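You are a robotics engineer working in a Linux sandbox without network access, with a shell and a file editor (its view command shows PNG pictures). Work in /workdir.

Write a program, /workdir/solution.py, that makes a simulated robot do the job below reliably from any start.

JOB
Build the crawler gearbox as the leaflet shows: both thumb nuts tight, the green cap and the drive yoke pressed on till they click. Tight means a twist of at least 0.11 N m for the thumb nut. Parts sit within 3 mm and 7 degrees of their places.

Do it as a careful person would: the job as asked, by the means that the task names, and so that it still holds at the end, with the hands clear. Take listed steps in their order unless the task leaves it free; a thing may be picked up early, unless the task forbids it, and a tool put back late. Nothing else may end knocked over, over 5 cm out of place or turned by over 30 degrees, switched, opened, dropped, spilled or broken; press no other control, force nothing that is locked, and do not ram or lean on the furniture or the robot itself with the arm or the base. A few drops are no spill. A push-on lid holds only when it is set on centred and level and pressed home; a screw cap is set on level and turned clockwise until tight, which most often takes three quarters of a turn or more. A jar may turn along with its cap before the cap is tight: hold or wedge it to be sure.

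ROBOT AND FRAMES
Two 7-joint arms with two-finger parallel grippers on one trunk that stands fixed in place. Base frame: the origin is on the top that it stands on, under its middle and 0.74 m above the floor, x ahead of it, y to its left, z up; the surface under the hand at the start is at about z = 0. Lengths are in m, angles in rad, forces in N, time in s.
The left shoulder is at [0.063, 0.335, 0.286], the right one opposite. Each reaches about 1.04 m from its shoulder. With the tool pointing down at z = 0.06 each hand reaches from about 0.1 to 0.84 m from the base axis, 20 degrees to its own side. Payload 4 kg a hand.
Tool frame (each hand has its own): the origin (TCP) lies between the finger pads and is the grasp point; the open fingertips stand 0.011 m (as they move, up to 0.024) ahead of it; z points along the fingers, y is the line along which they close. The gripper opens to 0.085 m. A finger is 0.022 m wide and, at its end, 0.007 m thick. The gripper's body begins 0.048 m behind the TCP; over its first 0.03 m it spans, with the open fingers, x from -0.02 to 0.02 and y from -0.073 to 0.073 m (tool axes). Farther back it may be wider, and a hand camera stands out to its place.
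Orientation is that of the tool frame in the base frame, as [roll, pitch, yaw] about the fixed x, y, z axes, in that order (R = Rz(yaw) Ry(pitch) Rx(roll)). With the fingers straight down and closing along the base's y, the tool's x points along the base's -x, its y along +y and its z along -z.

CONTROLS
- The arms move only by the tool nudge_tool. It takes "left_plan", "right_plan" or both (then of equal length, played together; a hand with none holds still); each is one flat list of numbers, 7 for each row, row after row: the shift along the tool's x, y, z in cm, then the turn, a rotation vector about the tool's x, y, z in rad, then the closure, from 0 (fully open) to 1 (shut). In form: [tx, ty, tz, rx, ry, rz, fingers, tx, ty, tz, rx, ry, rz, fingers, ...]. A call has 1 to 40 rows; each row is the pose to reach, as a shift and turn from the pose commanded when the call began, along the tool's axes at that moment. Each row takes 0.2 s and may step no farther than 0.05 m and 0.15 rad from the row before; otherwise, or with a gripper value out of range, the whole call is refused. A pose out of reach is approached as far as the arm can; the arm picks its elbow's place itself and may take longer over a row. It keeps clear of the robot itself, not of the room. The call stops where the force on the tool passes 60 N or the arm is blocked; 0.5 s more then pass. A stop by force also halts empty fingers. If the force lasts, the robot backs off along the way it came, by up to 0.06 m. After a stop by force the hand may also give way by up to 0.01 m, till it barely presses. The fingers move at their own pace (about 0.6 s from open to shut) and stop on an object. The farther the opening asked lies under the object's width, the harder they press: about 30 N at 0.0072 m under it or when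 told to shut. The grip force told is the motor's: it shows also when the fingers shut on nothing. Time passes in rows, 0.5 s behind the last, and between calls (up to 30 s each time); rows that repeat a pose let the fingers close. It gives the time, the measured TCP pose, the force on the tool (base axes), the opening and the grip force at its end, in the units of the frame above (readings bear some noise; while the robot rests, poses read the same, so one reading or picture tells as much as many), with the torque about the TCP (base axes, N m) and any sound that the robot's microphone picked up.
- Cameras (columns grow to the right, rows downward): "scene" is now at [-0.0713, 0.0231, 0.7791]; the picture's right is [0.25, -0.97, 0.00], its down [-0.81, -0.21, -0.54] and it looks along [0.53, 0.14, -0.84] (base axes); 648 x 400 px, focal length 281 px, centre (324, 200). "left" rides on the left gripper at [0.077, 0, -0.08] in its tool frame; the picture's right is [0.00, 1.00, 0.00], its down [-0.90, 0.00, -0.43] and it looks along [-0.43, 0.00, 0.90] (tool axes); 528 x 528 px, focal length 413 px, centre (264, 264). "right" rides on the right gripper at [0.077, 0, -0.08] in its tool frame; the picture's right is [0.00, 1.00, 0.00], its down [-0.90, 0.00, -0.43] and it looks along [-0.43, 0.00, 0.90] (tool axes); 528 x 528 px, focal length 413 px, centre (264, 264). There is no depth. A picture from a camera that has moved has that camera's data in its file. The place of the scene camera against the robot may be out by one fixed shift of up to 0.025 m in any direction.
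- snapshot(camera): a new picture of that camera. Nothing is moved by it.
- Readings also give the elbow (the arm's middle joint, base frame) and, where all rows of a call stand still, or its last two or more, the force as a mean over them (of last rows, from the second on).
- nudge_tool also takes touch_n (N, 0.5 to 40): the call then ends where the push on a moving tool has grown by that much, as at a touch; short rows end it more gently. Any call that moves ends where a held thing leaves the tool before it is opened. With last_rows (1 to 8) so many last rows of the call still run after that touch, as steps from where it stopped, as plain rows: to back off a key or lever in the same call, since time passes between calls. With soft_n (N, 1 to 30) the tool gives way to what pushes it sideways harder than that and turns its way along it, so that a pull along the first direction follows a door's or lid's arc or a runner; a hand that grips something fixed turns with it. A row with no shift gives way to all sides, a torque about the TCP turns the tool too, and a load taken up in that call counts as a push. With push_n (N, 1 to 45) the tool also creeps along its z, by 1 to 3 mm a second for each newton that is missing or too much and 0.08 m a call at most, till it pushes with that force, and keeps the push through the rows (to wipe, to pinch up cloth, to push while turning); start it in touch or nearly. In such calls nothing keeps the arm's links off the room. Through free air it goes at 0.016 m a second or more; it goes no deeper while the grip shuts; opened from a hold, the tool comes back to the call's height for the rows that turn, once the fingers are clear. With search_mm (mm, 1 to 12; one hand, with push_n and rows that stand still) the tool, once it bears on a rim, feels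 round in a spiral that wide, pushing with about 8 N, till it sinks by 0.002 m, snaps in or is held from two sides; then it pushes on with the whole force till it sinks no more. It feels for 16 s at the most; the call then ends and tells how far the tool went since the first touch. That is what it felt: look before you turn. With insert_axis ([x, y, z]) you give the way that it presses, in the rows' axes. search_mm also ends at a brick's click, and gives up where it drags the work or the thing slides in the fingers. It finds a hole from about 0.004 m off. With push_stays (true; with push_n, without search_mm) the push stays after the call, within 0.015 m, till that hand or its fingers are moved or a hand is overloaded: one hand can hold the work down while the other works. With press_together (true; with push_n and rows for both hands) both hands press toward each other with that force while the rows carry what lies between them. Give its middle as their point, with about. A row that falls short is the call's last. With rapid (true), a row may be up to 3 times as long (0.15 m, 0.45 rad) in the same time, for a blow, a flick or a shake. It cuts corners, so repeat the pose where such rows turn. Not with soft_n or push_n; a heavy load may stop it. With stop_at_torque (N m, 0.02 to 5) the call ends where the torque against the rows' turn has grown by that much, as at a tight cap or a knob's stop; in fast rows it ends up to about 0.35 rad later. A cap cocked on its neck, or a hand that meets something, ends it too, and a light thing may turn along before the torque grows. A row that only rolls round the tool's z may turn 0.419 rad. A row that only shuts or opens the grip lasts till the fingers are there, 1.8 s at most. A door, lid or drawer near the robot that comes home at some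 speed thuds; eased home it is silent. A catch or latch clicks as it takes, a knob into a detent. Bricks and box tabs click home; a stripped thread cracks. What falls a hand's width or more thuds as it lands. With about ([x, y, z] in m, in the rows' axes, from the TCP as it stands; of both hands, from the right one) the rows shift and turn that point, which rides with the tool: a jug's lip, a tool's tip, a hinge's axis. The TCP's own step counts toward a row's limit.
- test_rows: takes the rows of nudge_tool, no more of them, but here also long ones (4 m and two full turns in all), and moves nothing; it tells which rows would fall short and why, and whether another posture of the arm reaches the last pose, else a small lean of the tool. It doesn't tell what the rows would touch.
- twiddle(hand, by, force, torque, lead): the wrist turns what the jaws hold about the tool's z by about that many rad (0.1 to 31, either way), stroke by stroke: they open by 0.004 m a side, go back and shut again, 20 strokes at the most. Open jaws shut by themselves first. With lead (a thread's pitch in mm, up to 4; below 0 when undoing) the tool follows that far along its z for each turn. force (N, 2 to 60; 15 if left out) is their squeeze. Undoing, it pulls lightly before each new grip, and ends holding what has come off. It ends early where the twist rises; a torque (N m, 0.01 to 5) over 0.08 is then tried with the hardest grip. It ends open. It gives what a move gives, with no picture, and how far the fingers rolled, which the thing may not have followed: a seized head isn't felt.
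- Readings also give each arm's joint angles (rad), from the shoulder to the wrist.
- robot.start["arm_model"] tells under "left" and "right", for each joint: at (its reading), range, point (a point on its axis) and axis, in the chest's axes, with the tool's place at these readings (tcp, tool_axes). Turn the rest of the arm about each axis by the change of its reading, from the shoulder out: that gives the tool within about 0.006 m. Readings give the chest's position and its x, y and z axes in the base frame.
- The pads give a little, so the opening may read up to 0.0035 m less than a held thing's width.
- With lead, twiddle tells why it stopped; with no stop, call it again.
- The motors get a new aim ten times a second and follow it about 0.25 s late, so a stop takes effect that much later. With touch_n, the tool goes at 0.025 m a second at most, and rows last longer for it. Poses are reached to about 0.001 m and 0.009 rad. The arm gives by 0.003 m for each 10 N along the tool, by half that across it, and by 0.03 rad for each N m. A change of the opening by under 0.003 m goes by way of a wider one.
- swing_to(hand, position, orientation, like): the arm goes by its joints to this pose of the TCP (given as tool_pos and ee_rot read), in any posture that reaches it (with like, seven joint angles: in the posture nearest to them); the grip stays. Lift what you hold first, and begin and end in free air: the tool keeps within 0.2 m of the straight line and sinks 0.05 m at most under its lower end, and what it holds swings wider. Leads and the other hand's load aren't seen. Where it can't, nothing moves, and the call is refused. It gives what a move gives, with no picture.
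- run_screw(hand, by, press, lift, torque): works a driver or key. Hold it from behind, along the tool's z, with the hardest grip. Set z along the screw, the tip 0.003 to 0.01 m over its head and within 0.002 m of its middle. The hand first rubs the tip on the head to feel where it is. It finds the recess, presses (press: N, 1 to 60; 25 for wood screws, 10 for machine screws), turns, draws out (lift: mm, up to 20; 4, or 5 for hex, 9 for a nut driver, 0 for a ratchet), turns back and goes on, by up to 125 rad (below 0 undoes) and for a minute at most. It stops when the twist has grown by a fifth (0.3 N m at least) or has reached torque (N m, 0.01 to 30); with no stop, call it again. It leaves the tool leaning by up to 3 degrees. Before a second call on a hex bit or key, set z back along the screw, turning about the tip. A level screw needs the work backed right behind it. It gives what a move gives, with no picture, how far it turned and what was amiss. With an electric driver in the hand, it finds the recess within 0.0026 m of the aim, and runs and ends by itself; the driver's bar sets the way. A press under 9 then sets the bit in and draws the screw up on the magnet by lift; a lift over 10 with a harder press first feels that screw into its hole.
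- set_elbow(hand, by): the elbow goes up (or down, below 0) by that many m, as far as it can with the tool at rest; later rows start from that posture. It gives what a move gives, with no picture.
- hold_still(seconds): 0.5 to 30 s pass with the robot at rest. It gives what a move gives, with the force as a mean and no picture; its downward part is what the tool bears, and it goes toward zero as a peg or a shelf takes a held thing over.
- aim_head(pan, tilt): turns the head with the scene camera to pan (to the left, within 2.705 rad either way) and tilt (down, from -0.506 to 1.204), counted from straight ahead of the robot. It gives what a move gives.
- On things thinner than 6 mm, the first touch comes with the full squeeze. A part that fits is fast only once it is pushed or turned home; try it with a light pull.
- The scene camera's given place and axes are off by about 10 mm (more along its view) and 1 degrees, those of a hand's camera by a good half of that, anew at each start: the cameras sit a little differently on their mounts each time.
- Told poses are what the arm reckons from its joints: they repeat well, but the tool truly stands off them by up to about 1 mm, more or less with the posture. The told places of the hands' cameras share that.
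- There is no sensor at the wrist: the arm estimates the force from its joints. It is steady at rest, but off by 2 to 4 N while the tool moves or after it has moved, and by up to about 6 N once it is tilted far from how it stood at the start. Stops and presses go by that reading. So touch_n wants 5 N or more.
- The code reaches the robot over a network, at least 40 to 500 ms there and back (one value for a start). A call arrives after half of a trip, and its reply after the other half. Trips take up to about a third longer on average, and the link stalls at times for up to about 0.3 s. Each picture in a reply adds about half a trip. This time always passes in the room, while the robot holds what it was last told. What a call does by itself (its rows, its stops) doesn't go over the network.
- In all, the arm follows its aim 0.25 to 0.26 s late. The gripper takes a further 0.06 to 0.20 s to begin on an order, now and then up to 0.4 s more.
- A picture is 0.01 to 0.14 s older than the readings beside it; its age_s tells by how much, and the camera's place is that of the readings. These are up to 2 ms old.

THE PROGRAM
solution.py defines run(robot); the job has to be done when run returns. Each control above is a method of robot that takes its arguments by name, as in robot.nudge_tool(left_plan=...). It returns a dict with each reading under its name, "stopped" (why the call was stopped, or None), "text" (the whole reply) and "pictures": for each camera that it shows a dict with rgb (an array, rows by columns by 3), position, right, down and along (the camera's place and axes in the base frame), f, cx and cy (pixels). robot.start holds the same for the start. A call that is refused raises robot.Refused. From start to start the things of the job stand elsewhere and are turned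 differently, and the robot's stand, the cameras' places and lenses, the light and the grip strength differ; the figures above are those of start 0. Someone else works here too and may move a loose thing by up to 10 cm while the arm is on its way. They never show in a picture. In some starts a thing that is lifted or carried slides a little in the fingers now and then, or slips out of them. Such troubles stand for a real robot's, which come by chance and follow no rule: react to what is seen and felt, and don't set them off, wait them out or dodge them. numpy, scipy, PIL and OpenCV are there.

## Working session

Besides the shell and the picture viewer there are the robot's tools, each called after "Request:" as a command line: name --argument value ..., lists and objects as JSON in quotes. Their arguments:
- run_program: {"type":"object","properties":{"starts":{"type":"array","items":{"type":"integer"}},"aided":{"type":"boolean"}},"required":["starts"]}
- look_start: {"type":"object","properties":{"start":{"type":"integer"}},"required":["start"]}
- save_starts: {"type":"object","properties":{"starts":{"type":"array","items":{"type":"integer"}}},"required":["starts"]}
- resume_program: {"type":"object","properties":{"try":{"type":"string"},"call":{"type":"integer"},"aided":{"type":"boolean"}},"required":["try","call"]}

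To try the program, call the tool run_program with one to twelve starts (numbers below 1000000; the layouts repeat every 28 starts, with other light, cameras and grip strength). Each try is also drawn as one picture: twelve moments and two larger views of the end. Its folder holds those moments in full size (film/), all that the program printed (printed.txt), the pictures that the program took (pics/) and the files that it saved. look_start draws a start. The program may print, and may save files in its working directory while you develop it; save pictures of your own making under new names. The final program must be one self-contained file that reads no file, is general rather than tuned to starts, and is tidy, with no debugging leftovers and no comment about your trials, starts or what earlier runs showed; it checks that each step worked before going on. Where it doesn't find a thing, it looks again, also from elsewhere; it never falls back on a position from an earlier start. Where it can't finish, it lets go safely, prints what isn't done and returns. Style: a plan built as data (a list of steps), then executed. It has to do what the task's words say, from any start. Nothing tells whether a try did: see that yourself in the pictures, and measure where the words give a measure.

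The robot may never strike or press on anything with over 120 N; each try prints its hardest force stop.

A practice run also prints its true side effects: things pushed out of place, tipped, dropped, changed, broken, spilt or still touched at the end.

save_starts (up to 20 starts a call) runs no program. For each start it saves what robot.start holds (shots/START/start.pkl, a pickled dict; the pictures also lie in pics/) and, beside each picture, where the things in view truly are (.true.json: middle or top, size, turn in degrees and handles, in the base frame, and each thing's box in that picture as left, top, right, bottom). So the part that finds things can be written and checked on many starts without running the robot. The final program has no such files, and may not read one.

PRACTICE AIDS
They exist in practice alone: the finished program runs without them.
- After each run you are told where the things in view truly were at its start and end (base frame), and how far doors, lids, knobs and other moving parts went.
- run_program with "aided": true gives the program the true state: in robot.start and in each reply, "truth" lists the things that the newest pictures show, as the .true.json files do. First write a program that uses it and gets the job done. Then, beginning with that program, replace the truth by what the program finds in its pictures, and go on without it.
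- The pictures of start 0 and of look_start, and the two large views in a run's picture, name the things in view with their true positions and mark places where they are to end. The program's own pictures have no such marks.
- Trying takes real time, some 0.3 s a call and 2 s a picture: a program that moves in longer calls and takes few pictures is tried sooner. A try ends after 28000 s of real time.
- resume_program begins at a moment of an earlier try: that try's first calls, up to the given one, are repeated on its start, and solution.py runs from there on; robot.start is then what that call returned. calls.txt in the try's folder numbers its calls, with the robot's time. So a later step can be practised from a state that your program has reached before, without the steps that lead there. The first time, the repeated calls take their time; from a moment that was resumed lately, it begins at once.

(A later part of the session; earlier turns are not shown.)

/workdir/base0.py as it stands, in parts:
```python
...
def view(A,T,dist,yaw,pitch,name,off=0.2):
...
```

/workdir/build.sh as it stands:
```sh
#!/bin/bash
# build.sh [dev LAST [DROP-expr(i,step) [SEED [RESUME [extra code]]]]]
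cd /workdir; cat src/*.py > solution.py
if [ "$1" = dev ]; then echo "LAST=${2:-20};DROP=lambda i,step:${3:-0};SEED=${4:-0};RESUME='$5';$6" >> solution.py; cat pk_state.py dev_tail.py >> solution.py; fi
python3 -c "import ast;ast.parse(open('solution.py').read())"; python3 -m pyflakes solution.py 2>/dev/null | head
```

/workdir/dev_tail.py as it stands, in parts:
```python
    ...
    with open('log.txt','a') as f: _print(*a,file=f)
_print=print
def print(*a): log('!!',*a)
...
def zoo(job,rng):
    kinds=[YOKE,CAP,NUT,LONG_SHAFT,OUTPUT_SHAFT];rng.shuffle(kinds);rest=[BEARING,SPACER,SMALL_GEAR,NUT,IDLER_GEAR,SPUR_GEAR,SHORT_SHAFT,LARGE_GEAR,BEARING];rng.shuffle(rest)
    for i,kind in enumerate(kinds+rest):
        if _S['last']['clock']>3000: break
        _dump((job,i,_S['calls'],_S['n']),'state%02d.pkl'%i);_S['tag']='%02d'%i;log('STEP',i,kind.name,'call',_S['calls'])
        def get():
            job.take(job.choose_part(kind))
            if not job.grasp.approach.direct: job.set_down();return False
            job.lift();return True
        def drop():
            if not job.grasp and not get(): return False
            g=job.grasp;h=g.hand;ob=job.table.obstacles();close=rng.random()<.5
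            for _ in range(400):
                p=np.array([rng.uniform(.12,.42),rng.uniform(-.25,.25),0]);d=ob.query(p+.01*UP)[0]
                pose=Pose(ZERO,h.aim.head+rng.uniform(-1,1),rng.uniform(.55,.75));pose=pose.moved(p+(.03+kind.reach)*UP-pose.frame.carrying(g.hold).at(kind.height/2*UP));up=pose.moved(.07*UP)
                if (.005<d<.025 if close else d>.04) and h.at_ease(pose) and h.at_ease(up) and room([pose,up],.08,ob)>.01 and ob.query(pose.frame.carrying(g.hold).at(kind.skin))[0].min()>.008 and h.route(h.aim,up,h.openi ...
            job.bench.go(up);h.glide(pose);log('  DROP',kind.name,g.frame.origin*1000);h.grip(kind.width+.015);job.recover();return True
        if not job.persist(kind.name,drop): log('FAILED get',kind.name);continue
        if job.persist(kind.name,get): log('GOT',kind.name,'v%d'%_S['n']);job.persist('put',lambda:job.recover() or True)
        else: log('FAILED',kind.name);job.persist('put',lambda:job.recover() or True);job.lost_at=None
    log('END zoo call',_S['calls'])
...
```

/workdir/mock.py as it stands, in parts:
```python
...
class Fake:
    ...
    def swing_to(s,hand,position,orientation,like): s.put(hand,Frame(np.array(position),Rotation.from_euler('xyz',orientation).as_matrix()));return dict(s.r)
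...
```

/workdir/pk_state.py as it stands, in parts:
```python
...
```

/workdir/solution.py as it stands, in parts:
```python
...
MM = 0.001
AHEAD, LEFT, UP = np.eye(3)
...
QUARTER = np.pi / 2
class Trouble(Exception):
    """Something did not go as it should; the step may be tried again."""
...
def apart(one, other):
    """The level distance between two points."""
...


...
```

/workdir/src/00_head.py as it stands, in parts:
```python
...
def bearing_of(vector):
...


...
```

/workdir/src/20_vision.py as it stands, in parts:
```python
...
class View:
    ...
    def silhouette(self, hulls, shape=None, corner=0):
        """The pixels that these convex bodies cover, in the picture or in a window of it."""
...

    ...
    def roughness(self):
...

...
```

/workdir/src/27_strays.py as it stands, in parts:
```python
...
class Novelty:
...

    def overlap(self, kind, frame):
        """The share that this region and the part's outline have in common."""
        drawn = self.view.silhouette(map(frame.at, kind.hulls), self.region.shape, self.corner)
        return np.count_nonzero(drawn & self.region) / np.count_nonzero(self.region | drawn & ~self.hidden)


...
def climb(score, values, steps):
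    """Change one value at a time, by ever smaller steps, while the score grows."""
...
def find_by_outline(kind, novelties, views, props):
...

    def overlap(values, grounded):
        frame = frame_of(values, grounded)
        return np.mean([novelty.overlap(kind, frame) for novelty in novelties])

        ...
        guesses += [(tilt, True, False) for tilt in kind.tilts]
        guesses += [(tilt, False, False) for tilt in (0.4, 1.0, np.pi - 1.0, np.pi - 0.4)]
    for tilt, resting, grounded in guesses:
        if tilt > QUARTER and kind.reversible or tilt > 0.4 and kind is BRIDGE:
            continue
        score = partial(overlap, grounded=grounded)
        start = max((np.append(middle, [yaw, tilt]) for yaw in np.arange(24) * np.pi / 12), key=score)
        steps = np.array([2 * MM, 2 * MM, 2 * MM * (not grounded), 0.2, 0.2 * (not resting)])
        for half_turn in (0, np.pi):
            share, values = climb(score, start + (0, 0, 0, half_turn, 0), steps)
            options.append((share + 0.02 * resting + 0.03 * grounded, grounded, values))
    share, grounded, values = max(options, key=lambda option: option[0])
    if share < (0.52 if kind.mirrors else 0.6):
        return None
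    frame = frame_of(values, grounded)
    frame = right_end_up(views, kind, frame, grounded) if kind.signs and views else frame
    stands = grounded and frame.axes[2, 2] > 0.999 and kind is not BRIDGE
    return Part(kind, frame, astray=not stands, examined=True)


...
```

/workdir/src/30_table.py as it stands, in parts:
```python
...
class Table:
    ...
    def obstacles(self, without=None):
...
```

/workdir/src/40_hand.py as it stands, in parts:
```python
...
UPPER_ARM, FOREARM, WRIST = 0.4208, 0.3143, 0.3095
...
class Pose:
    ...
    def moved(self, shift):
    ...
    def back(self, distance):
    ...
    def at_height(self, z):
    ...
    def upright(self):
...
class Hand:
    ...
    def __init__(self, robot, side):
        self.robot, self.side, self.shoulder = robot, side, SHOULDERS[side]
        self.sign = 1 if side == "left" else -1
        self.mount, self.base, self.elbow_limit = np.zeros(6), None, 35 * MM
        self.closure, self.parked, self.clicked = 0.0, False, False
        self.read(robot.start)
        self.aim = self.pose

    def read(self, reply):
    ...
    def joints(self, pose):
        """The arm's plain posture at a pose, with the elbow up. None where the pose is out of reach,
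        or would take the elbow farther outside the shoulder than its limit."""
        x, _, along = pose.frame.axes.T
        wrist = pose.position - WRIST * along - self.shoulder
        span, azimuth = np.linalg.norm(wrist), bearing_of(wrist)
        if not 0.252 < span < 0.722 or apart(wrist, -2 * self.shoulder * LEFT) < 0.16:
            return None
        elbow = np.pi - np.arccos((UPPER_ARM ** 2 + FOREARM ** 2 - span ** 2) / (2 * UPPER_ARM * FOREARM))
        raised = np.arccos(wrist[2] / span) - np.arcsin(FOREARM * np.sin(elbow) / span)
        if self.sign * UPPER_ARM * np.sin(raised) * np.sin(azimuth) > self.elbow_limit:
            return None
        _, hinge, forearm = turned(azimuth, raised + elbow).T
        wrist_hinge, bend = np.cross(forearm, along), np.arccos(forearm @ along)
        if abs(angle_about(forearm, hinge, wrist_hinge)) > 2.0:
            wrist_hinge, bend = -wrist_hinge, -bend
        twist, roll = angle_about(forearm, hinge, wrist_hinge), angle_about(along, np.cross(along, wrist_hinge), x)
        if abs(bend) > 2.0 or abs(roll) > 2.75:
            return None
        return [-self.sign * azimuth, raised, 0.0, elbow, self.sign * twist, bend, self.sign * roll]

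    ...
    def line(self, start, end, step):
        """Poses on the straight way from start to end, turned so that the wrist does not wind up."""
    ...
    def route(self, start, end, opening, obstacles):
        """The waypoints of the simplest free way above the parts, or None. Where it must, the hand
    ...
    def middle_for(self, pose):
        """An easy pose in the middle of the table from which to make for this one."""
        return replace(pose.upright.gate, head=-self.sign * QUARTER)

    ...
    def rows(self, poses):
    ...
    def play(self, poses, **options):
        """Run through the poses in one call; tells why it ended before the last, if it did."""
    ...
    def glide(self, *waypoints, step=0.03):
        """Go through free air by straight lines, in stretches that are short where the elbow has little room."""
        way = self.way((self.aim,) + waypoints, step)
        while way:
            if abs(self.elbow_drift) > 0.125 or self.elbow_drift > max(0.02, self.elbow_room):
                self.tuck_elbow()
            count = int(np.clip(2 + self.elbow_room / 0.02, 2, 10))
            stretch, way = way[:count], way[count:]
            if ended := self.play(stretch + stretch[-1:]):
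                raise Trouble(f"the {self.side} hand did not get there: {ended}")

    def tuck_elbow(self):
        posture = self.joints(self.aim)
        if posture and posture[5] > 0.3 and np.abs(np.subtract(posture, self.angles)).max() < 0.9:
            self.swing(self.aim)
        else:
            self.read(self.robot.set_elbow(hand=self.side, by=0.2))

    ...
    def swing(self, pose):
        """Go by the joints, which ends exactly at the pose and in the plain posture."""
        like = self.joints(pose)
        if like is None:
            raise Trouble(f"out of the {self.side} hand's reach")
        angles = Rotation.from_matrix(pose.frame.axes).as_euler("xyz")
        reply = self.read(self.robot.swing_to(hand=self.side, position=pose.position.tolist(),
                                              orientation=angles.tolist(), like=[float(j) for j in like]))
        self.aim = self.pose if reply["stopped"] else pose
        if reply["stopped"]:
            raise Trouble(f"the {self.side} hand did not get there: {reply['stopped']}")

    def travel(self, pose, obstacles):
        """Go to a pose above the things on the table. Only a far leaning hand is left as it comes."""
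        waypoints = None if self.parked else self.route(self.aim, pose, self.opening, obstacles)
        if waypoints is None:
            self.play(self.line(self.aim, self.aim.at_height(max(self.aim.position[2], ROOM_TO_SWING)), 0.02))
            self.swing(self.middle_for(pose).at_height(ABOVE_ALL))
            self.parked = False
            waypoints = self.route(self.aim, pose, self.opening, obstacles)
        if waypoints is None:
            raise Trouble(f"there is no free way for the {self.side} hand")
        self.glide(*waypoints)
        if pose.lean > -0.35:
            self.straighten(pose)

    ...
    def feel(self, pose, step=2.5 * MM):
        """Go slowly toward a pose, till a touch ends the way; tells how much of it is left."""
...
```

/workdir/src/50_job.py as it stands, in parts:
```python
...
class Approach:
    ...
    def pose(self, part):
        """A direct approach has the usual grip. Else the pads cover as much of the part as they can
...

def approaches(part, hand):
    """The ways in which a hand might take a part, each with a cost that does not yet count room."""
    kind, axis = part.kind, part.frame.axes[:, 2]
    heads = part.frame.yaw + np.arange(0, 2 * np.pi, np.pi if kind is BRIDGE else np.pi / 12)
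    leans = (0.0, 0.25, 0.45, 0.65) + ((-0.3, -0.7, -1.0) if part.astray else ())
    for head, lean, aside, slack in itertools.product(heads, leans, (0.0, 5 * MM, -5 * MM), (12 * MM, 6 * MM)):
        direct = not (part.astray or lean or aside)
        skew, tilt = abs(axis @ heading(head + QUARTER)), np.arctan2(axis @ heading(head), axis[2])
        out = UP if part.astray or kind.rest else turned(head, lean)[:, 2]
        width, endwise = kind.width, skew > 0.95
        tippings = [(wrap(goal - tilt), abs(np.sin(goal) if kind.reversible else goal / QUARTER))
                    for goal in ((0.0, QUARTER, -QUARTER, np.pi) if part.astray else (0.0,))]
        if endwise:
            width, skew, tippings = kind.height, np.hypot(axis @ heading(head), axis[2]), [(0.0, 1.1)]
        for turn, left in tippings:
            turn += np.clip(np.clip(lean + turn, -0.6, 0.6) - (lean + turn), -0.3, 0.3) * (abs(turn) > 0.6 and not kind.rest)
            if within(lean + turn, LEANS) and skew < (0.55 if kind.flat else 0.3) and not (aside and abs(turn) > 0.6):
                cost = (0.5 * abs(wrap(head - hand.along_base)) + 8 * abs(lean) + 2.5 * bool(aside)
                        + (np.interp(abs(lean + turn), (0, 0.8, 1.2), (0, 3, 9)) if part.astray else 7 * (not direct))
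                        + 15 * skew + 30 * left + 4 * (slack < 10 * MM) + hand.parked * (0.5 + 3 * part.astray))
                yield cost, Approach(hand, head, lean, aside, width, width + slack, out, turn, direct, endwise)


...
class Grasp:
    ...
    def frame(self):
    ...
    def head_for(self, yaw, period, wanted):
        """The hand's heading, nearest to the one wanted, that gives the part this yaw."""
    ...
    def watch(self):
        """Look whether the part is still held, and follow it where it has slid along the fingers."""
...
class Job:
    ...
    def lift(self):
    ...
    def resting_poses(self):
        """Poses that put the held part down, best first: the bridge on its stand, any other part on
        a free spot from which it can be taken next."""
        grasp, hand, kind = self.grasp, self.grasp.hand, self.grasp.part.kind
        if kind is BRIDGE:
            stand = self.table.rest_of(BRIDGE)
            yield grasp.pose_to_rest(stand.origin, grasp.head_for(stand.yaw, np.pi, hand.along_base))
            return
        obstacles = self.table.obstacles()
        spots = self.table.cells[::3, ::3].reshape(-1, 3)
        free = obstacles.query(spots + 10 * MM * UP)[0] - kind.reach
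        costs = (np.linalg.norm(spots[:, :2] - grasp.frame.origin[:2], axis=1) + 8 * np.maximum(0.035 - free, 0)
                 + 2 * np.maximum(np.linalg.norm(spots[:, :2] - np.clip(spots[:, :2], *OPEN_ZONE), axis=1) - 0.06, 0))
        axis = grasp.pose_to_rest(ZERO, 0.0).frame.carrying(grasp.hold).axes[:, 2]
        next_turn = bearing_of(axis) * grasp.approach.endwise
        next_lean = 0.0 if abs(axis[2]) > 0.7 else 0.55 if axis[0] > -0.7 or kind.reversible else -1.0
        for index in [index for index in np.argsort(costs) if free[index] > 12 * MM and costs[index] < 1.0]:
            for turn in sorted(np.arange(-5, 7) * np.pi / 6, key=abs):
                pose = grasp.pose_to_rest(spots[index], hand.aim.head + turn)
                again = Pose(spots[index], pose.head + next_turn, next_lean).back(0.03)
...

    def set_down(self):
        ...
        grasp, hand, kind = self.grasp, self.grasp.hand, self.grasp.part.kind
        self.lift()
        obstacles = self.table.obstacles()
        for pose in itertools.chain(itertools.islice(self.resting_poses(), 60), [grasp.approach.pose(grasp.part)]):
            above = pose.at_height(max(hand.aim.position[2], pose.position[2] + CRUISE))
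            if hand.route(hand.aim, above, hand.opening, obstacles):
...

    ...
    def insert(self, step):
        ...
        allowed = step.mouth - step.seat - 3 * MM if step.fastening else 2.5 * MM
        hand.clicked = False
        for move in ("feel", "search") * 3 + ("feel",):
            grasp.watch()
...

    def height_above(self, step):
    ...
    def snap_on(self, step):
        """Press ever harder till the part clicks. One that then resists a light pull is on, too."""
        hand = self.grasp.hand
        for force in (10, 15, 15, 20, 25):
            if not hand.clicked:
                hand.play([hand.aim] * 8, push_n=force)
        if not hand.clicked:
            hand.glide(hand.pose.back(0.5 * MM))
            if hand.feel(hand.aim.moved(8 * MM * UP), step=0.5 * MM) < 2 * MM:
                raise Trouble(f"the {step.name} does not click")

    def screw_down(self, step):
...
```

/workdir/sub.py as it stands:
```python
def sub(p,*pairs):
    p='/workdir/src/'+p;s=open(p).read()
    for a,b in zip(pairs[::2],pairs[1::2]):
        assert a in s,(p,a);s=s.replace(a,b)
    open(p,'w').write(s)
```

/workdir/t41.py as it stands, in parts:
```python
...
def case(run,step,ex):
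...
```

```bash
cd /workdir; grep -l "does not click" runs/*/log.txt; grep -c "push_n': 2[05]" runs/02[1-7]*/log.txt | grep -v ":0"; python3 - <<'E'
from sub import sub
sub('40_hand.py',
'''self.closure, self.parked, self.clicked = 0.0, False, False''','''self.closure, self.parked, self.stuck, self.clicked = 0.0, False, False, False''',
'''        """The arm's plain posture at a pose, with the elbow up. None where the pose is out of reach,
        or would take the elbow farther outside the shoulder than its limit."""''',
'''        """The arm's plain posture at a pose, with the elbow up. None where the pose is out of reach,
        or would take the arm across the head's post or farther outside the shoulder than its limit."""''',
'''        if not 0.252 < span < 0.722 or apart(wrist, -2 * self.shoulder * LEFT) < 0.16:
            return None
''','''        across = -wrist[1] / self.shoulder[1]
        if (not 0.252 < span < 0.722 or apart(wrist, -2 * self.shoulder * LEFT) < 0.16
                or across > 1 and wrist[0] / across < -0.08):
            return None
''',
'''        if self.sign * UPPER_ARM * np.sin(raised) * np.sin(azimuth) > self.elbow_limit:''',
'''        if max(self.sign * UPPER_ARM * np.sin(raised) * np.sin(azimuth), self.sign * wrist[1] + 0.03) > self.elbow_limit:''',
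'''        return replace(pose.upright.gate, head=-self.sign * QUARTER)''',
'''        return replace(pose.upright.moved(AHEAD).gate, head=-self.sign * QUARTER)''',
'''            if ended := self.play(stretch + stretch[-1:]):
                raise''','''            if ended := self.play(stretch + stretch[-1:]):
                self.stuck = ended == "out of reach"
                raise''',
'''        if posture and posture[5] > 0.3 and np''','''        if posture and min(posture[5], self.angles[5]) > 0.3 and np''',
'''        """Go by the joints, which ends exactly at the pose and in the plain posture."""''',
'''        """Go by the joints, which ends exactly at the pose and in the plain posture; where the arm
        finds no such way, by rows."""''',
'''        reply = self.read(self.robot.swing_to(hand=self.side, position=pose.position.tolist(),
                                              orientation=angles.tolist(), like=[float(j) for j in like]))
        self.aim = self.pose if reply["stopped"] else pose
        if reply["stopped"]:
            raise Trouble(f"the {self.side} hand did not get there: {reply['stopped']}")
''','''        try:
            ended = self.read(self.robot.swing_to(hand=self.side, position=pose.position.tolist(),
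                                                  orientation=angles.tolist(), like=list(map(float, like))))["stopped"]
            self.aim = self.pose if ended else pose
        except self.robot.Refused:
            ended = self.play(self.line(self.aim, pose, 0.04))
        if ended:
            raise Trouble(f"the {self.side} hand did not get there: {ended}")
''',
'''        waypoints = None if self.parked else self''','''        waypoints = None if self.parked or self.stuck else self''',
'''            self.parked = False
            waypoints''','''            self.parked = self.stuck = False
            waypoints''')
sub('50_job.py',
'''        self.lift()
        head = grasp.head_for(hand.base.yaw, period, hand.along_base)''','''        self.lift()
        for either in self.bench.hands:
            either.clicked = False
        head = grasp.head_for(hand.base.yaw, period, hand.along_base)''',
'''        hand.clicked = False
        for move''','''        for move''',
'''        """Press ever harder till the part clicks. One that then resists a light pull is on, too."""
        hand = self.grasp.hand
        for force in (10, 15, 15, 20, 25):
            if not hand.clicked:
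                hand.play([hand.aim] * 8, push_n=force)
        if not hand.clicked:
            hand.glide(hand.pose.back(0.5 * MM))
            if hand.feel(hand.aim.moved(8 * MM * UP), step=0.5 * MM) < 2 * MM:
                raise Trouble(f"the {step.name} does not click")
''','''        """Press ever harder till the part has clicked. One that is home without a click is only
        reported, as a pull would draw its shaft out of the gears."""
        hand = self.grasp.hand
        for force in (10, 15, 15, 20, 25, None):
            if any(either.clicked for either in self.bench.hands):
                return
            if force:
                hand.play([hand.aim] * 8, push_n=force)
        self.grasp.watch()
        if self.height_above(step) > 3 * MM:
            raise Trouble(f"the {step.name} does not click")
        print(f"{step.name}: pressed home, but no click was heard")
''')
E
./build.sh dev 20; python3 -W ignore t41.py; python3 lint.py solution.py | head -20
```

```text
runs/028_start56/log.txt
runs/028_start61/log.txt
runs/028_start62/log.txt
runs/028_start63/log.txt
runs/028_start68/log.txt
unused _os
unused _time
unused persistent_id
unused persistent_load
long 208 121 return np.concatenate([cylinder(low * MM * UP, rad
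long 296 125 Patch((0.03, 0.18), (0.02, 0.18), (-0.45, 9), (12,
long 638 122 top, prong = 7.2 * MM * CIRCLE + 13.3 * MM * UP, b
long 1094 121 if max(self.sign * UPPER_ARM * np.sin(raised) * np
long 1134 121 for out, back in sorted(itertools.product(ways_out
long 1474 125 turn += np.clip(np.clip(lean + turn, -0.6, 0.6) - 
long 1499 122 for aside, lean, quarters, hand in itertools.produ
long 1655 122 fits = room([beyond], approach.opening, obstacles)
long 1924 172 def _pic(v): return dict(rgb=v.rgb,f=v.focal,cx=v.
long 1930 128 if type(o).__name__=='_Robot' or (isinstance(o,typ
long 1958 226 if gr and gr.holds and r[gr.hand.side+'_opening']<
long 1959 251 if name=='set_elbow': h=[h for h in _S['job'].benc
long 1960 208 if 'left_elbow' in r and r['left_elbow'][1]>0.376 
long 1962 128 opt={a:b for a,b in k.items() if a not in('left_pl
long 1963 178 extra=[l for l in r['text'].split('\n') if not any
long 1965 534 log('  #%d'%_S['calls'],name,opt,'t%.0f'%r['clock'Traceback (most recent call last):
  File "/workdir/t41.py", line 12, in <module>
    case('028_start57',6,203);case('028_start65',9,176);case('028_start66',4,116);case('028_start58',4,146)
    ~~~~^^^^^^^^^^^^^^^^^^^^^
  File "/workdir/t41.py", line 6, in case
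    t=time.time();job.take(part);g=job.grasp;h=g.hand;a=g.approach;_print(run,ex,k.name,part.middle*1000,h.side,'head %.2f lean %.2f turn %.2f'%(wrap(a.head),a.lean,a.turn),'%.1fs'%(time.time()-t))
                  ~~~~~~~~^^^^^^
  File "solution.py", line 1685, in take
  File "solution.py", line 1284, in go
  File "solution.py", line 1209, in travel
AttributeError: 'Hand' object has no attribute 'stuck'
```

```bash
cd /workdir; sed -i 's/^_print=print/_print=print;Hand.stuck=False/' dev_tail.py; ./build.sh dev 20; cat >> t41.py <<'E'
    case('028_start59',0,65);case('028_start69',0,39);case('028_start58',4,136);case('028_start58',4,161)
E
python3 -W ignore t41.py
```

```text
028_start57 203 thumb nut [ 384.5 -144.6    8.5] right head 1.63 lean 0.45 turn -1.27 0.2s
  poses 0 routes 0 1.4s []
028_start65 176 thumb nut [193.1 162.    8.5] right head 1.51 lean -0.70 turn 1.30 0.2s
  poses 0 routes 0 2.3s []
028_start66 116 thumb nut [316.9 204.5  11.8] right head 1.25 lean 0.25 turn -1.27 0.2s
  poses 60 routes 56 0.9s [([309.0, 186.0, 23.0], 0.7), ([309.0, 201.0, 23.0], 0.7), ([300.0, 196.0, 23.0], 1.2)]
028_start58 146 thumb nut [379.9 305.1   8.5] left head -1.43 lean 0.45 turn -1.27 0.2s
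  poses 0 routes 0 1.4s []
028_start59 65 long shaft [122.8 179.8   4. ] right head -2.83 lean 0.45 turn -1.57 0.2s
  poses 60 routes 58 0.9s [([315.0, 186.0, 64.0], 1.4), ([304.0, 192.0, 64.0], 0.8), ([315.0, 201.0, 64.0], 1.4)]
028_start69 39 long shaft [  17.5 -179.3    4. ] right head -3.13 lean 0.65 turn -1.57 0.2s
  poses 60 routes 0 2.7s [([149.0, 166.0, 68.0], -3.1), ([134.0, 181.0, 68.0], -3.1), ([149.0, 181.0, 68.0], -3.1)]
028_start58 136 thumb nut [175.7 251.7  11.8] right head 0.79 lean 0.25 turn -1.27 0.2s
  poses 60 routes 58 1.3s [([184.0, 206.0, 23.0], 2.9), ([184.0, 184.0, 23.0], -2.9), ([169.0, 199.0, 23.0], -2.9)]
028_start58 161 thumb nut [101.1 210.8   8.5] left head -1.31 lean 0.65 turn -1.27 0.2s
  poses 33 routes 33 2.5s [([125.0, -146.0, 26.0], -2.9), ([20.0, -139.0, 26.0], 2.9), ([20.0, -154.0, 26.0], 2.9)]
```

```bash
cd /workdir; python3 - <<'E'
from sub import sub
sub('50_job.py','''        next_turn = bearing_of(axis) * grasp.approach.endwise
        next_lean = 0.0 if abs(axis[2]) > 0.7 else 0.55 if axis[0] > -0.7 or kind.reversible else -1.0
''','''        lies = abs(axis[2]) < 0.7
        next_turn = bearing_of(axis) * (lies and (grasp.approach.endwise or not kind.reversible))
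        next_lean = lies * (0.55 if kind.rest else 0.25)
''')
E
./build.sh dev 20; cat >> t41.py <<'E'
    job=case('028_start69',0,39);h=job.grasp.hand;ob=job.table.obstacles();p=next(job.resting_poses()).at_height(.156)
    for z in (.128,.15,.18,.2):
        a=h.aim.at_height(z);m=h.middle_for(a);_print(z,bool(h.route(m,a,.02,ob)),bool(h.route(a,m,.02,ob)),bool(h.route(m,p,.02,ob)),bool(h.route(a,p,.02,ob)),h.route(m,a,.02,ob) and [(np.round(x.position*1000).tolist(),round(x.head,1),x.lean) for x in h.route(m,a,.02,ob)])
E
python3 -W ignore t41.py
```

```text
028_start57 203 thumb nut [ 384.5 -144.6    8.5] right head 1.63 lean 0.45 turn -1.27 0.2s
  poses 9 routes 9 1.4s [([82.0, 181.0, 23.0], -3.1), ([82.0, 196.0, 23.0], -3.1), ([67.0, 181.0, 23.0], -3.1)]
028_start65 176 thumb nut [193.1 162.    8.5] right head 1.51 lean -0.70 turn 1.30 0.2s
  poses 60 routes 56 1.2s [([227.0, 142.0, 26.0], -0.6), ([228.0, 142.0, 26.0], 0.5), ([227.0, 127.0, 26.0], -0.6)]
028_start66 116 thumb nut [316.9 204.5  11.8] right head 1.25 lean 0.25 turn -1.27 0.2s
  poses 60 routes 56 0.8s [([309.0, 186.0, 23.0], 0.7), ([309.0, 201.0, 23.0], 0.7), ([300.0, 196.0, 23.0], 1.2)]
028_start58 146 thumb nut [379.9 305.1   8.5] left head -1.43 lean 0.45 turn -1.27 0.2s
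  poses 21 routes 21 2.3s [([393.0, -238.0, 23.0], -1.4), ([415.0, -227.0, 23.0], -0.9), ([400.0, -227.0, 23.0], -0.9)]
028_start59 65 long shaft [122.8 179.8   4. ] right head -2.83 lean 0.45 turn -1.57 0.2s
  poses 60 routes 58 0.8s [([315.0, 186.0, 64.0], 1.4), ([304.0, 192.0, 64.0], 0.8), ([315.0, 201.0, 64.0], 1.4)]
028_start69 39 long shaft [  17.5 -179.3    4. ] right head -3.13 lean 0.65 turn -1.57 0.2s
  poses 60 routes 0 2.5s [([149.0, 166.0, 68.0], -3.1), ([134.0, 181.0, 68.0], -3.1), ([149.0, 181.0, 68.0], -3.1)]
028_start58 136 thumb nut [175.7 251.7  11.8] right head 0.79 lean 0.25 turn -1.27 0.2s
  poses 60 routes 58 1.2s [([184.0, 206.0, 23.0], 2.9), ([184.0, 184.0, 23.0], -2.9), ([169.0, 199.0, 23.0], -2.9)]
028_start58 161 thumb nut [101.1 210.8   8.5] left head -1.31 lean 0.65 turn -1.27 0.2s
  poses 60 routes 59 2.1s [([110.0, -154.0, 26.0], 0.3), ([245.0, -214.0, 26.0], 2.9), ([260.0, -214.0, 26.0], 2.9)]
028_start69 39 long shaft [  17.5 -179.3    4. ] right head -3.13 lean 0.65 turn -1.57 0.2s
  poses 60 routes 0 2.6s [([149.0, 166.0, 68.0], -3.1), ([134.0, 181.0, 68.0], -3.1), ([149.0, 181.0, 68.0], -3.1)]
0.128 True True True False [([330.0, -170.0, 128.0], 1.6, 0.0), ([-17.0, -184.0, 128.0], np.float64(3.1), np.float64(0.65)), ([-17.0, -184.0, 128.0], np.float64(3.1), np.float64(0.65))]
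0.15 True True True False [([330.0, -170.0, 150.0], 1.6, 0.0), ([-17.0, -184.0, 150.0], np.float64(3.1), np.float64(0.65)), ([-17.0, -184.0, 150.0], np.float64(3.1), np.float64(0.65))]
0.18 True True True False [([330.0, -170.0, 180.0], 1.6, 0.0), ([-17.0, -184.0, 180.0], np.float64(3.1), np.float64(0.65)), ([-17.0, -184.0, 180.0], np.float64(3.1), np.float64(0.65))]
0.2 True True True False [([330.0, -170.0, 200.0], 1.6, 0.0), ([-17.0, -184.0, 200.0], np.float64(3.1), np.float64(0.65)), ([-17.0, -184.0, 200.0], np.float64(3.1), np.float64(0.65))]
```

```bash
cd /workdir; python3 - <<'E'
from sub import sub
sub('40_hand.py','''            return [pose], [pose, pose.upright], [pose, pose.upright, pose.upright.gate], \\
                [pose, pose.gate, pose.upright.gate]
''','''            return ([pose], [pose, pose.upright], [pose, pose.upright, pose.upright.gate],
                    [pose, pose.gate, pose.upright.gate], [pose, self.middle_for(pose)])
''')
sub('50_job.py','''def approaches(part, hand):''','''def strain(lean):
    return np.interp(abs(lean), (0, 0.6, 1.2), (0, 4.8, 13))


def approaches(part, hand):''',
'''+ 8 * abs(lean) +''','''+ strain(lean) +''','''(np.interp(abs(lean + turn), (0, 0.8, 1.2), (0, 3, 9)) if''','''(strain(lean + turn) if''')
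E
./build.sh dev 20; sed -i '$d' t41.py; sed -i '$d' t41.py;  sed -i '$d' t41.py; python3 -W ignore t41.py | cut -c1-120; python3 -W ignore t38.py 028_start58:121 028_start58:126 028_start58:131 028_start58:141 028_start66:126
```

```text
028_start57 203 thumb nut [ 384.5 -144.6    8.5] right head 1.63 lean 0.65 turn -1.27 0.2s
  poses 48 routes 48 2.0s [([447.0, -77.0, 26.0], -1.0), ([447.0, -62.0, 26.0], -1.0), ([447.0, -47.0, 26.0], -1.0)]
028_start65 176 thumb nut [193.1 162.    8.5] right head 1.51 lean -0.70 turn 1.30 0.2s
  poses 60 routes 56 1.2s [([227.0, 142.0, 26.0], -0.6), ([228.0, 142.0, 26.0], 0.5), ([227.0, 127.0, 26.0], -0.6)]
028_start66 116 thumb nut [316.9 204.5  11.8] right head 1.25 lean 0.25 turn -1.27 0.2s
  poses 60 routes 56 0.9s [([309.0, 186.0, 23.0], 0.7), ([309.0, 201.0, 23.0], 0.7), ([300.0, 196.0, 23.0], 1.2)]
028_start58 146 thumb nut [379.9 305.1   8.5] left head -1.17 lean 0.65 turn -1.27 0.2s
  poses 60 routes 59 2.4s [([247.0, -195.0, 26.0], -1.7), ([260.0, -212.0, 26.0], 3.0), ([254.0, -211.0, 26.0], -1.2)]
028_start59 65 long shaft [122.8 179.8   4. ] right head -2.83 lean 0.45 turn -1.57 0.2s
  poses 60 routes 60 0.8s [([315.0, 186.0, 64.0], 1.4), ([304.0, 192.0, 64.0], 0.8), ([315.0, 201.0, 64.0], 1.4)]
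028_start69 39 long shaft [  17.5 -179.3    4. ] right head -3.13 lean 0.65 turn -1.57 0.2s
  poses 60 routes 60 2.5s [([149.0, 166.0, 68.0], -3.1), ([134.0, 181.0, 68.0], -3.1), ([149.0, 181.0, 68.0], -3.1)]
028_start58 136 thumb nut [175.7 251.7  11.8] right head 0.79 lean 0.25 turn -1.27 0.2s
  poses 60 routes 58 1.2s [([184.0, 206.0, 23.0], 2.9), ([184.0, 184.0, 23.0], -2.9), ([169.0, 199.0, 23.0], -2.9)]
028_start58 161 thumb nut [101.1 210.8   8.5] left head -1.31 lean 0.65 turn -1.27 0.2s
  poses 60 routes 59 2.0s [([110.0, -154.0, 26.0], 0.3), ([245.0, -214.0, 26.0], 2.9), ([260.0, -214.0, 26.0], 2.9)]
028_start58:121 thumb nut 3 3 [177.45 248.95   8.5 ] t3.14 a1 ov[0.79 0.85 0.87] sh0.22
028_start58:126 thumb nut 3 3 [178.01 251.    11.8 ] t1.57 a1 ov[0.81 0.82 0.77] sh0.27
028_start58:131 thumb nut 3 3 [178.31 251.39  11.8 ] t1.57 a1 ov[0.88 0.88 0.88] sh0.45
028_start58:141 thumb nut 3 3 [242.91 285.86   8.5 ] t3.14 a1 ov[0.74 0.86 0.95] sh0.13
028_start66:126 thumb nut 3 3 [303.62 220.26  11.8 ] t1.57 a1 ov[0.86 0.87 0.94] sh0.29
```

View /tmp/m.png

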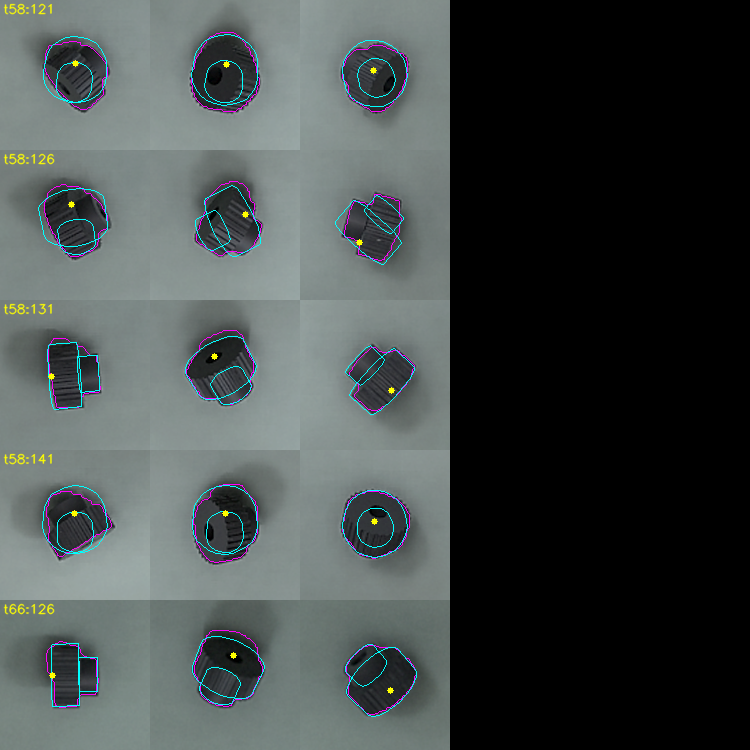

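```bash
cd /workdir; cat t36.py; cat t37.py; python3 - <<'E'
from sub import sub
sub('27_strays.py','''        for half_turn in (0, np.pi):
            share, values = climb(score, start + (0, 0, 0, half_turn, 0), steps)''','''        for turn in np.arange(0, 6, np.pi / 3 if np.sin(tilt) > 0.5 else np.pi):
            share, values = climb(score, start + (0, 0, 0, turn, 0), steps)''')
E
time python3 -W ignore t38.py 028_start58:121 028_start58:126 028_start58:141 028_start58:156 028_start66:131 028_start66:158
```

```text
# regression of find_stray over all ex dumps: python3 t36.py out.json
from vhead import *
from multiprocessing import Pool
def exload2(run,n):
    d=undump(f'/workdir/runs/{run}/ex{n:03d}.pkl');d['views']=[loadv(run,i) for i in range(d['first'],d['last']+1)]
    d['changes']=[Novelty.since(c.view,e,d.get('el',np.zeros((1,3)))) for c,e in zip(d['changes'],d['earlier'])]
    P=d['points'].astype(float);k=d['kind']=KINDS[d['kind'].name]
    if NEW and d['views'] and k is not BRIDGE:
        L=d['views'][0].base.local(P);step=int(glob.glob(f'runs/{run}/v{n:03d}_*')[0][-6:-4]);stud=np.hypot(np.abs(L[:,0])-.0825,L[:,1])<.0045
        plate=(np.abs(L[:,0])<.097)&(np.abs(L[:,1])<.032)&(L[:,2]<.0212)&~stud
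        if step>11: plate|=(np.abs(L[:,0])<.097)&(np.abs(L[:,1])<.019)&(L[:,2]<.0485)&(L[:,2]>.039)&~stud
        try:
            job=undump(f'runs/{run}/state{step:02d}.pkl')[0];built=[p.outline for p in job.table.built if p.kind.name!='bridge']
        except Exception: built=[]
        P=np.concatenate([P[~plate]]+built)
    d['close']=[Novelty.besides(v,P) for v in d['views']]
    if NEW and k is not BRIDGE: d['close']=[replace(c,region=c.region&~BRIDGE.patch.matches(c.view)) for c in d['close']]
    return d
NEW=hasattr(Table,'plain') or 'new' in sys.argv
def one(f):
    run=f.split('/')[1];n=int(f[-7:-4])
    try: d=exload2(run,n)
    except Exception as e: return None
    k=d['kind'];N=[x for x in (x.around(k,d['place']) for x in d['close']+d['changes']*d['same']) if x]
    p=find_stray(k,N,d['views'],d['points'])
    return f'{run}:{n}',k.name,p and (list(p.middle*1000),list(p.frame.axes[:,2]),bool(p.astray),float(np.mean([x.overlap(k,p.frame) for x in N])))
if __name__=='__main__':
    with Pool(8) as P: R=[r for r in P.map(one,sorted(glob.glob('runs/02[46]_*/ex*.pkl'))) if r]
    json.dump(R,open(sys.argv[1],'w'));print(len(R),sum(r[2] is not None for r in R))
import json,sys,numpy as np
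A,B=(json.load(open(f)) for f in sys.argv[1:3]);B={b[0]:b for b in B}
s=lambda p:p and '%s z%.2f a%d ov%.2f'%(np.round(p[0]).astype(int),p[1][2],p[2],p[3])
for n,k,p in A:
    q=B[n][2]
    if (p is None)!=(q is None) or p and (np.linalg.norm(np.subtract(p[0],q[0]))>2.5 or abs(np.dot(p[1],q[1]))<0.96 or p[2]!=q[2] or k in('drive yoke','green cap','thumb nut','long shaft','output shaft') and np.dot(p[1],q[1])<0): print(n.replace('_start','_'),k,'|',s(p),'|',s(q))
028_start58:121 thumb nut 3 3 [177.93 246.69  10.32] t0.92 a1 ov[0.83 0.85 0.91] sh0.72
028_start58:126 thumb nut 3 3 [179.01 249.    11.8 ] t1.57 a1 ov[0.82 0.87 0.88] sh0.38
028_start58:141 thumb nut 3 3 [242.91 285.86   8.5 ] t3.14 a1 ov[0.74 0.86 0.95] sh0.13
028_start58:156 thumb nut 3 3 [406.37 313.41  10.32] t0.92 a1 ov[0.78 0.87 0.83] sh0.57
028_start66:131 thumb nut 3 3 [301.32 223.06  11.8 ] t1.57 a1 ov[0.87 0.87 0.92] sh0.39
028_start66:158 thumb nut 3 3 [352.54 210.28  11.8 ] t1.57 a1 ov[0.87 0.89 0.88] sh0.35
real	0m3.408s
user	0m4.381s
sys	0m0.108s
```

```bash
cd /workdir; sed -i "s/runs\/02\[46\]_\*/runs\/02[468]_*/" t36.py; nproc; time python3 -W ignore t36.py /tmp/a.json new; cp src/27_strays.py /tmp/27_a.py; python3 - <<'E'
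from sub import sub
sub('27_strays.py','''    def overlap(self, kind, frame):
        """The share that this region and the part's outline have in common."""
        drawn = self.view.silhouette(map(frame.at, kind.hulls), self.region.shape, self.corner)
        return np.count_nonzero(drawn & self.region) / np.count_nonzero(self.region | drawn & ~self.hidden)
''','''    def sharpness(self, shape):
        """How sharply the picture changes along the rim of a shape in this window."""
        rows, columns = np.nonzero(shape > cv2.erode(np.uint8(shape), None))
        return self.view.roughness[rows + self.corner[1], columns + self.corner[0]].sum() / max(len(rows), 1)

    @cached_property
    def own_sharpness(self):
        return self.sharpness(self.region)

    def overlap(self, kind, frame, bonus=0.0):
        """The share that this region and the part's outline have in common, with a bonus for an
        outline that is as sharp as the region's own."""
        drawn = self.view.silhouette(map(frame.at, kind.hulls), self.region.shape, self.corner)
        common = np.count_nonzero(drawn & self.region) / np.count_nonzero(self.region | drawn & ~self.hidden)
        return common * (1 + bonus * (self.sharpness(drawn) / self.own_sharpness - 1))
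''','''        return np.mean([novelty.overlap(kind, frame) for novelty in novelties])''','''        return np.mean([novelty.overlap(kind, frame, bonus) for novelty in novelties])''',
'''    def overlap(values, grounded):''','''    def overlap(values, grounded, bonus=0.4):''',
'''    share, grounded, values = max(options, key=lambda option: option[0])
    if share < (0.52 if kind.mirrors else 0.6):''','''    _, grounded, values = max(options, key=lambda option: option[0])
    if overlap(values, grounded, 0.0) < (0.48 if kind.mirrors else 0.55):''')
E
time python3 -W ignore t36.py /tmp/b.json new; python3 t37.py /tmp/a.json /tmp/b.json
```

```text
2
362 201
362 198
024_31:100 bridge | [307 -17   9] z1.00 a1 ov0.85 | [292  25   9] z1.00 a1 ov0.62
026_32:104 spacer | [280  28   8] z0.00 a1 ov0.76 | [279  27  12] z0.36 a1 ov0.76
028_56:166 drive yoke | [ 65 -29   8] z0.00 a1 ov0.50 | [ 67 -27   8] z0.00 a1 ov0.46
028_56:170 drive yoke | [ 64 -30   8] z0.00 a1 ov0.50 | [ 61 -28   5] z-0.00 a1 ov0.38
028_57:91 output shaft | [361  96   4] z0.00 a1 ov0.14 | [360  95  -1] z-0.00 a1 ov0.61
028_57:96 output shaft | [357  96   4] z0.00 a1 ov0.83 | [359  96   1] z0.00 a1 ov0.72
028_57:101 output shaft | [357  96   4] z-0.00 a1 ov0.89 | [357  96   1] z0.00 a1 ov0.75
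028_57:106 output shaft | [357  96   4] z-0.00 a1 ov0.89 | [357  96   1] z0.00 a1 ov0.75
028_57:111 output shaft | [357  96   4] z-0.00 a1 ov0.91 | [357  96   1] z0.00 a1 ov0.80
028_57:121 output shaft | [357  96   4] z-0.00 a1 ov0.87 | [357  96   1] z0.00 a1 ov0.80
028_57:131 output shaft | [357  96   4] z0.00 a1 ov0.84 | [356  96   1] z0.00 a1 ov0.65
028_57:136 output shaft | [357  96   4] z-0.00 a1 ov0.87 | [356  96   1] z0.00 a1 ov0.70
028_57:146 output shaft | [356  96   4] z0.00 a1 ov0.88 | [357  96   1] z0.00 a1 ov0.77
028_58:94 green cap | [ 401 -148    8] z1.00 a0 ov0.84 | [ 400 -150    9] z0.00 a1 ov0.88
028_58:141 thumb nut | [243 286   8] z-1.00 a1 ov0.85 | [244 286  10] z0.61 a1 ov0.81
028_66:34 long shaft | [ 164 -140    9] z0.15 a1 ov0.73 | [ 165 -142    7] z-0.00 a1 ov0.63
028_66:93 output shaft | [199 -37   4] z-0.00 a1 ov0.90 | [199 -37   1] z0.15 a1 ov0.83
028_68:158 drive yoke | [192 -27   8] z0.00 a1 ov0.47 | None
028_68:161 drive yoke | [195 -20   9] z-0.00 a1 ov0.31 | None
028_68:169 drive yoke | [190 -25   8] z0.00 a1 ov0.48 | None
028_68:242 drive yoke | [128 184   8] z0.00 a1 ov0.36 | [131 178   8] z0.00 a1 ov0.51
real	2m3.612s
user	3m53.656s
sys	0m10.850s

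real	2m59.899s
user	5m42.470s
sys	0m10.824s
```

```bash
cd /workdir; python3 - <<'E'
from sub import sub
sub('27_strays.py','''    def overlap(values, grounded, bonus=0.4):''','''    def overlap(values, grounded, bonus=0.0 if kind.rest or kind.mirrors else 0.4):''','(0.48 if kind.mirrors else 0.55)','(0.52 if kind.mirrors else 0.58)')
E
python3 -W ignore t38.py 026_start32:104 028_start58:94 028_start58:141 028_start58:156
```

```text
026_start32:104 spacer 3 5 [279.1   27.41  12.21] t1.20 a1 ov[0.85 0.69 0.75 0.79 0.73] sh0.78
028_start58:94 green cap 3 4 [ 400.41 -149.54    8.9 ] t1.57 a1 ov[0.91 0.92 0.82 0.88] sh0.58
028_start58:141 thumb nut 3 3 [244.39 285.6   10.32] t0.92 a1 ov[0.75 0.77 0.92] sh0.60
028_start58:156 thumb nut 3 3 [406.13 312.91  10.32] t0.92 a1 ov[0.79 0.85 0.82] sh0.57
```

View /tmp/m.png

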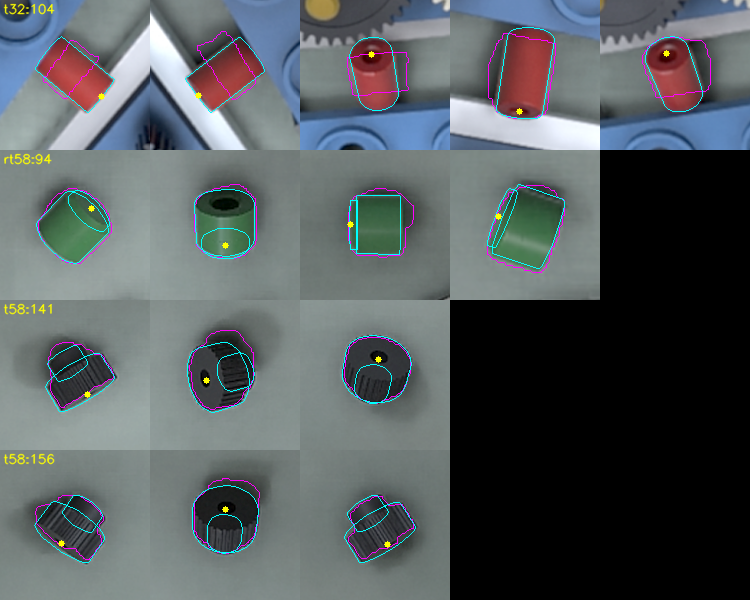

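```bash
cd /workdir; sed -i 's/kinds=\[YOKE,CAP,NUT,LONG_SHAFT,OUTPUT_SHAFT\];rng.shuffle(kinds);rest=\[BEARING,SPACER,SMALL_GEAR,NUT,/kinds=[YOKE,CAP,NUT,NUT,SPACER,[LONG_SHAFT,OUTPUT_SHAFT,SHORT_SHAFT][rng.integers(3)]];rng.shuffle(kinds);rest=[BEARING,SPACER,SMALL_GEAR,NUT,/' dev_tail.py; ./build.sh dev 20; python3 -W ignore mock.py | cut -c1-150 | head -30; ./build.sh dev 20 '{16:.3,19:.6}.get(i,0)' 0 '' 'ZOO=0.6;SKEW=1;TRIES=12'
```

```text
 !! swept to [ 333.1 -230.3    4. ] right call 36
trouble there is no room to take the short shaft
 approach bearing [119.6 -16.9  11. ] right head -0.05 lean 0.00 turn 0.00 slack 12 END aside5 call 40
   foot [-159.3  -12.5    7. ] left 0.0
 set_down [220.  119.8  31.3] head -0.05 lean 0.00
 prongs -4.09
 check v2 dz 0.2 share 0.64 False col 0.76
False
 approach drive yoke [227.4 -81.   53.2] left head -1.47 lean 0.00 turn 0.00 slack 12 call 106
Pose(position=array([ 0.2, -0.1,  0.1]), head=np.float64(-1.468901144982758), lean=0.0)
Pose(position=array([ 0.2, -0.1,  0.1]), head=np.float64(-2.093022221956766), lean=np.float64(0.0)) -4.711016099948259 -1.5694234463584666
STEP 0 thumb nut call 117
 approach thumb nut [ 63.5 201.9   0. ] right head -0.26 lean 0.25 turn 0.00 slack 12 call 117
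   foot [-237.8  -57.1   -4. ] left 0.0
 set_down [169.8 195.1  27.3] head -0.26 lean 0.25
 approach thumb nut [170. 195.   0.] right head 1.57 lean 0.00 turn 0.00 slack 12 call 147
  DROP thumb nut [188.  185.1  37.6]
 seek thumb nut [191.8 188.2  44.5] v2
 examined v7 [191.8 188.2  12. ] None
 examined v14 [391.3 258.1  12. ] None
 approach thumb nut [240.9 282.    0. ] right head 1.57 lean 0.00 turn 0.00 slack 12 call 428
GOT thumb nut v18
   foot [-267.8   17.9   -4. ] left 0.0
 set_down [245.  225.   30.8] head 1.57 lean 0.00
END zoo call 452
```

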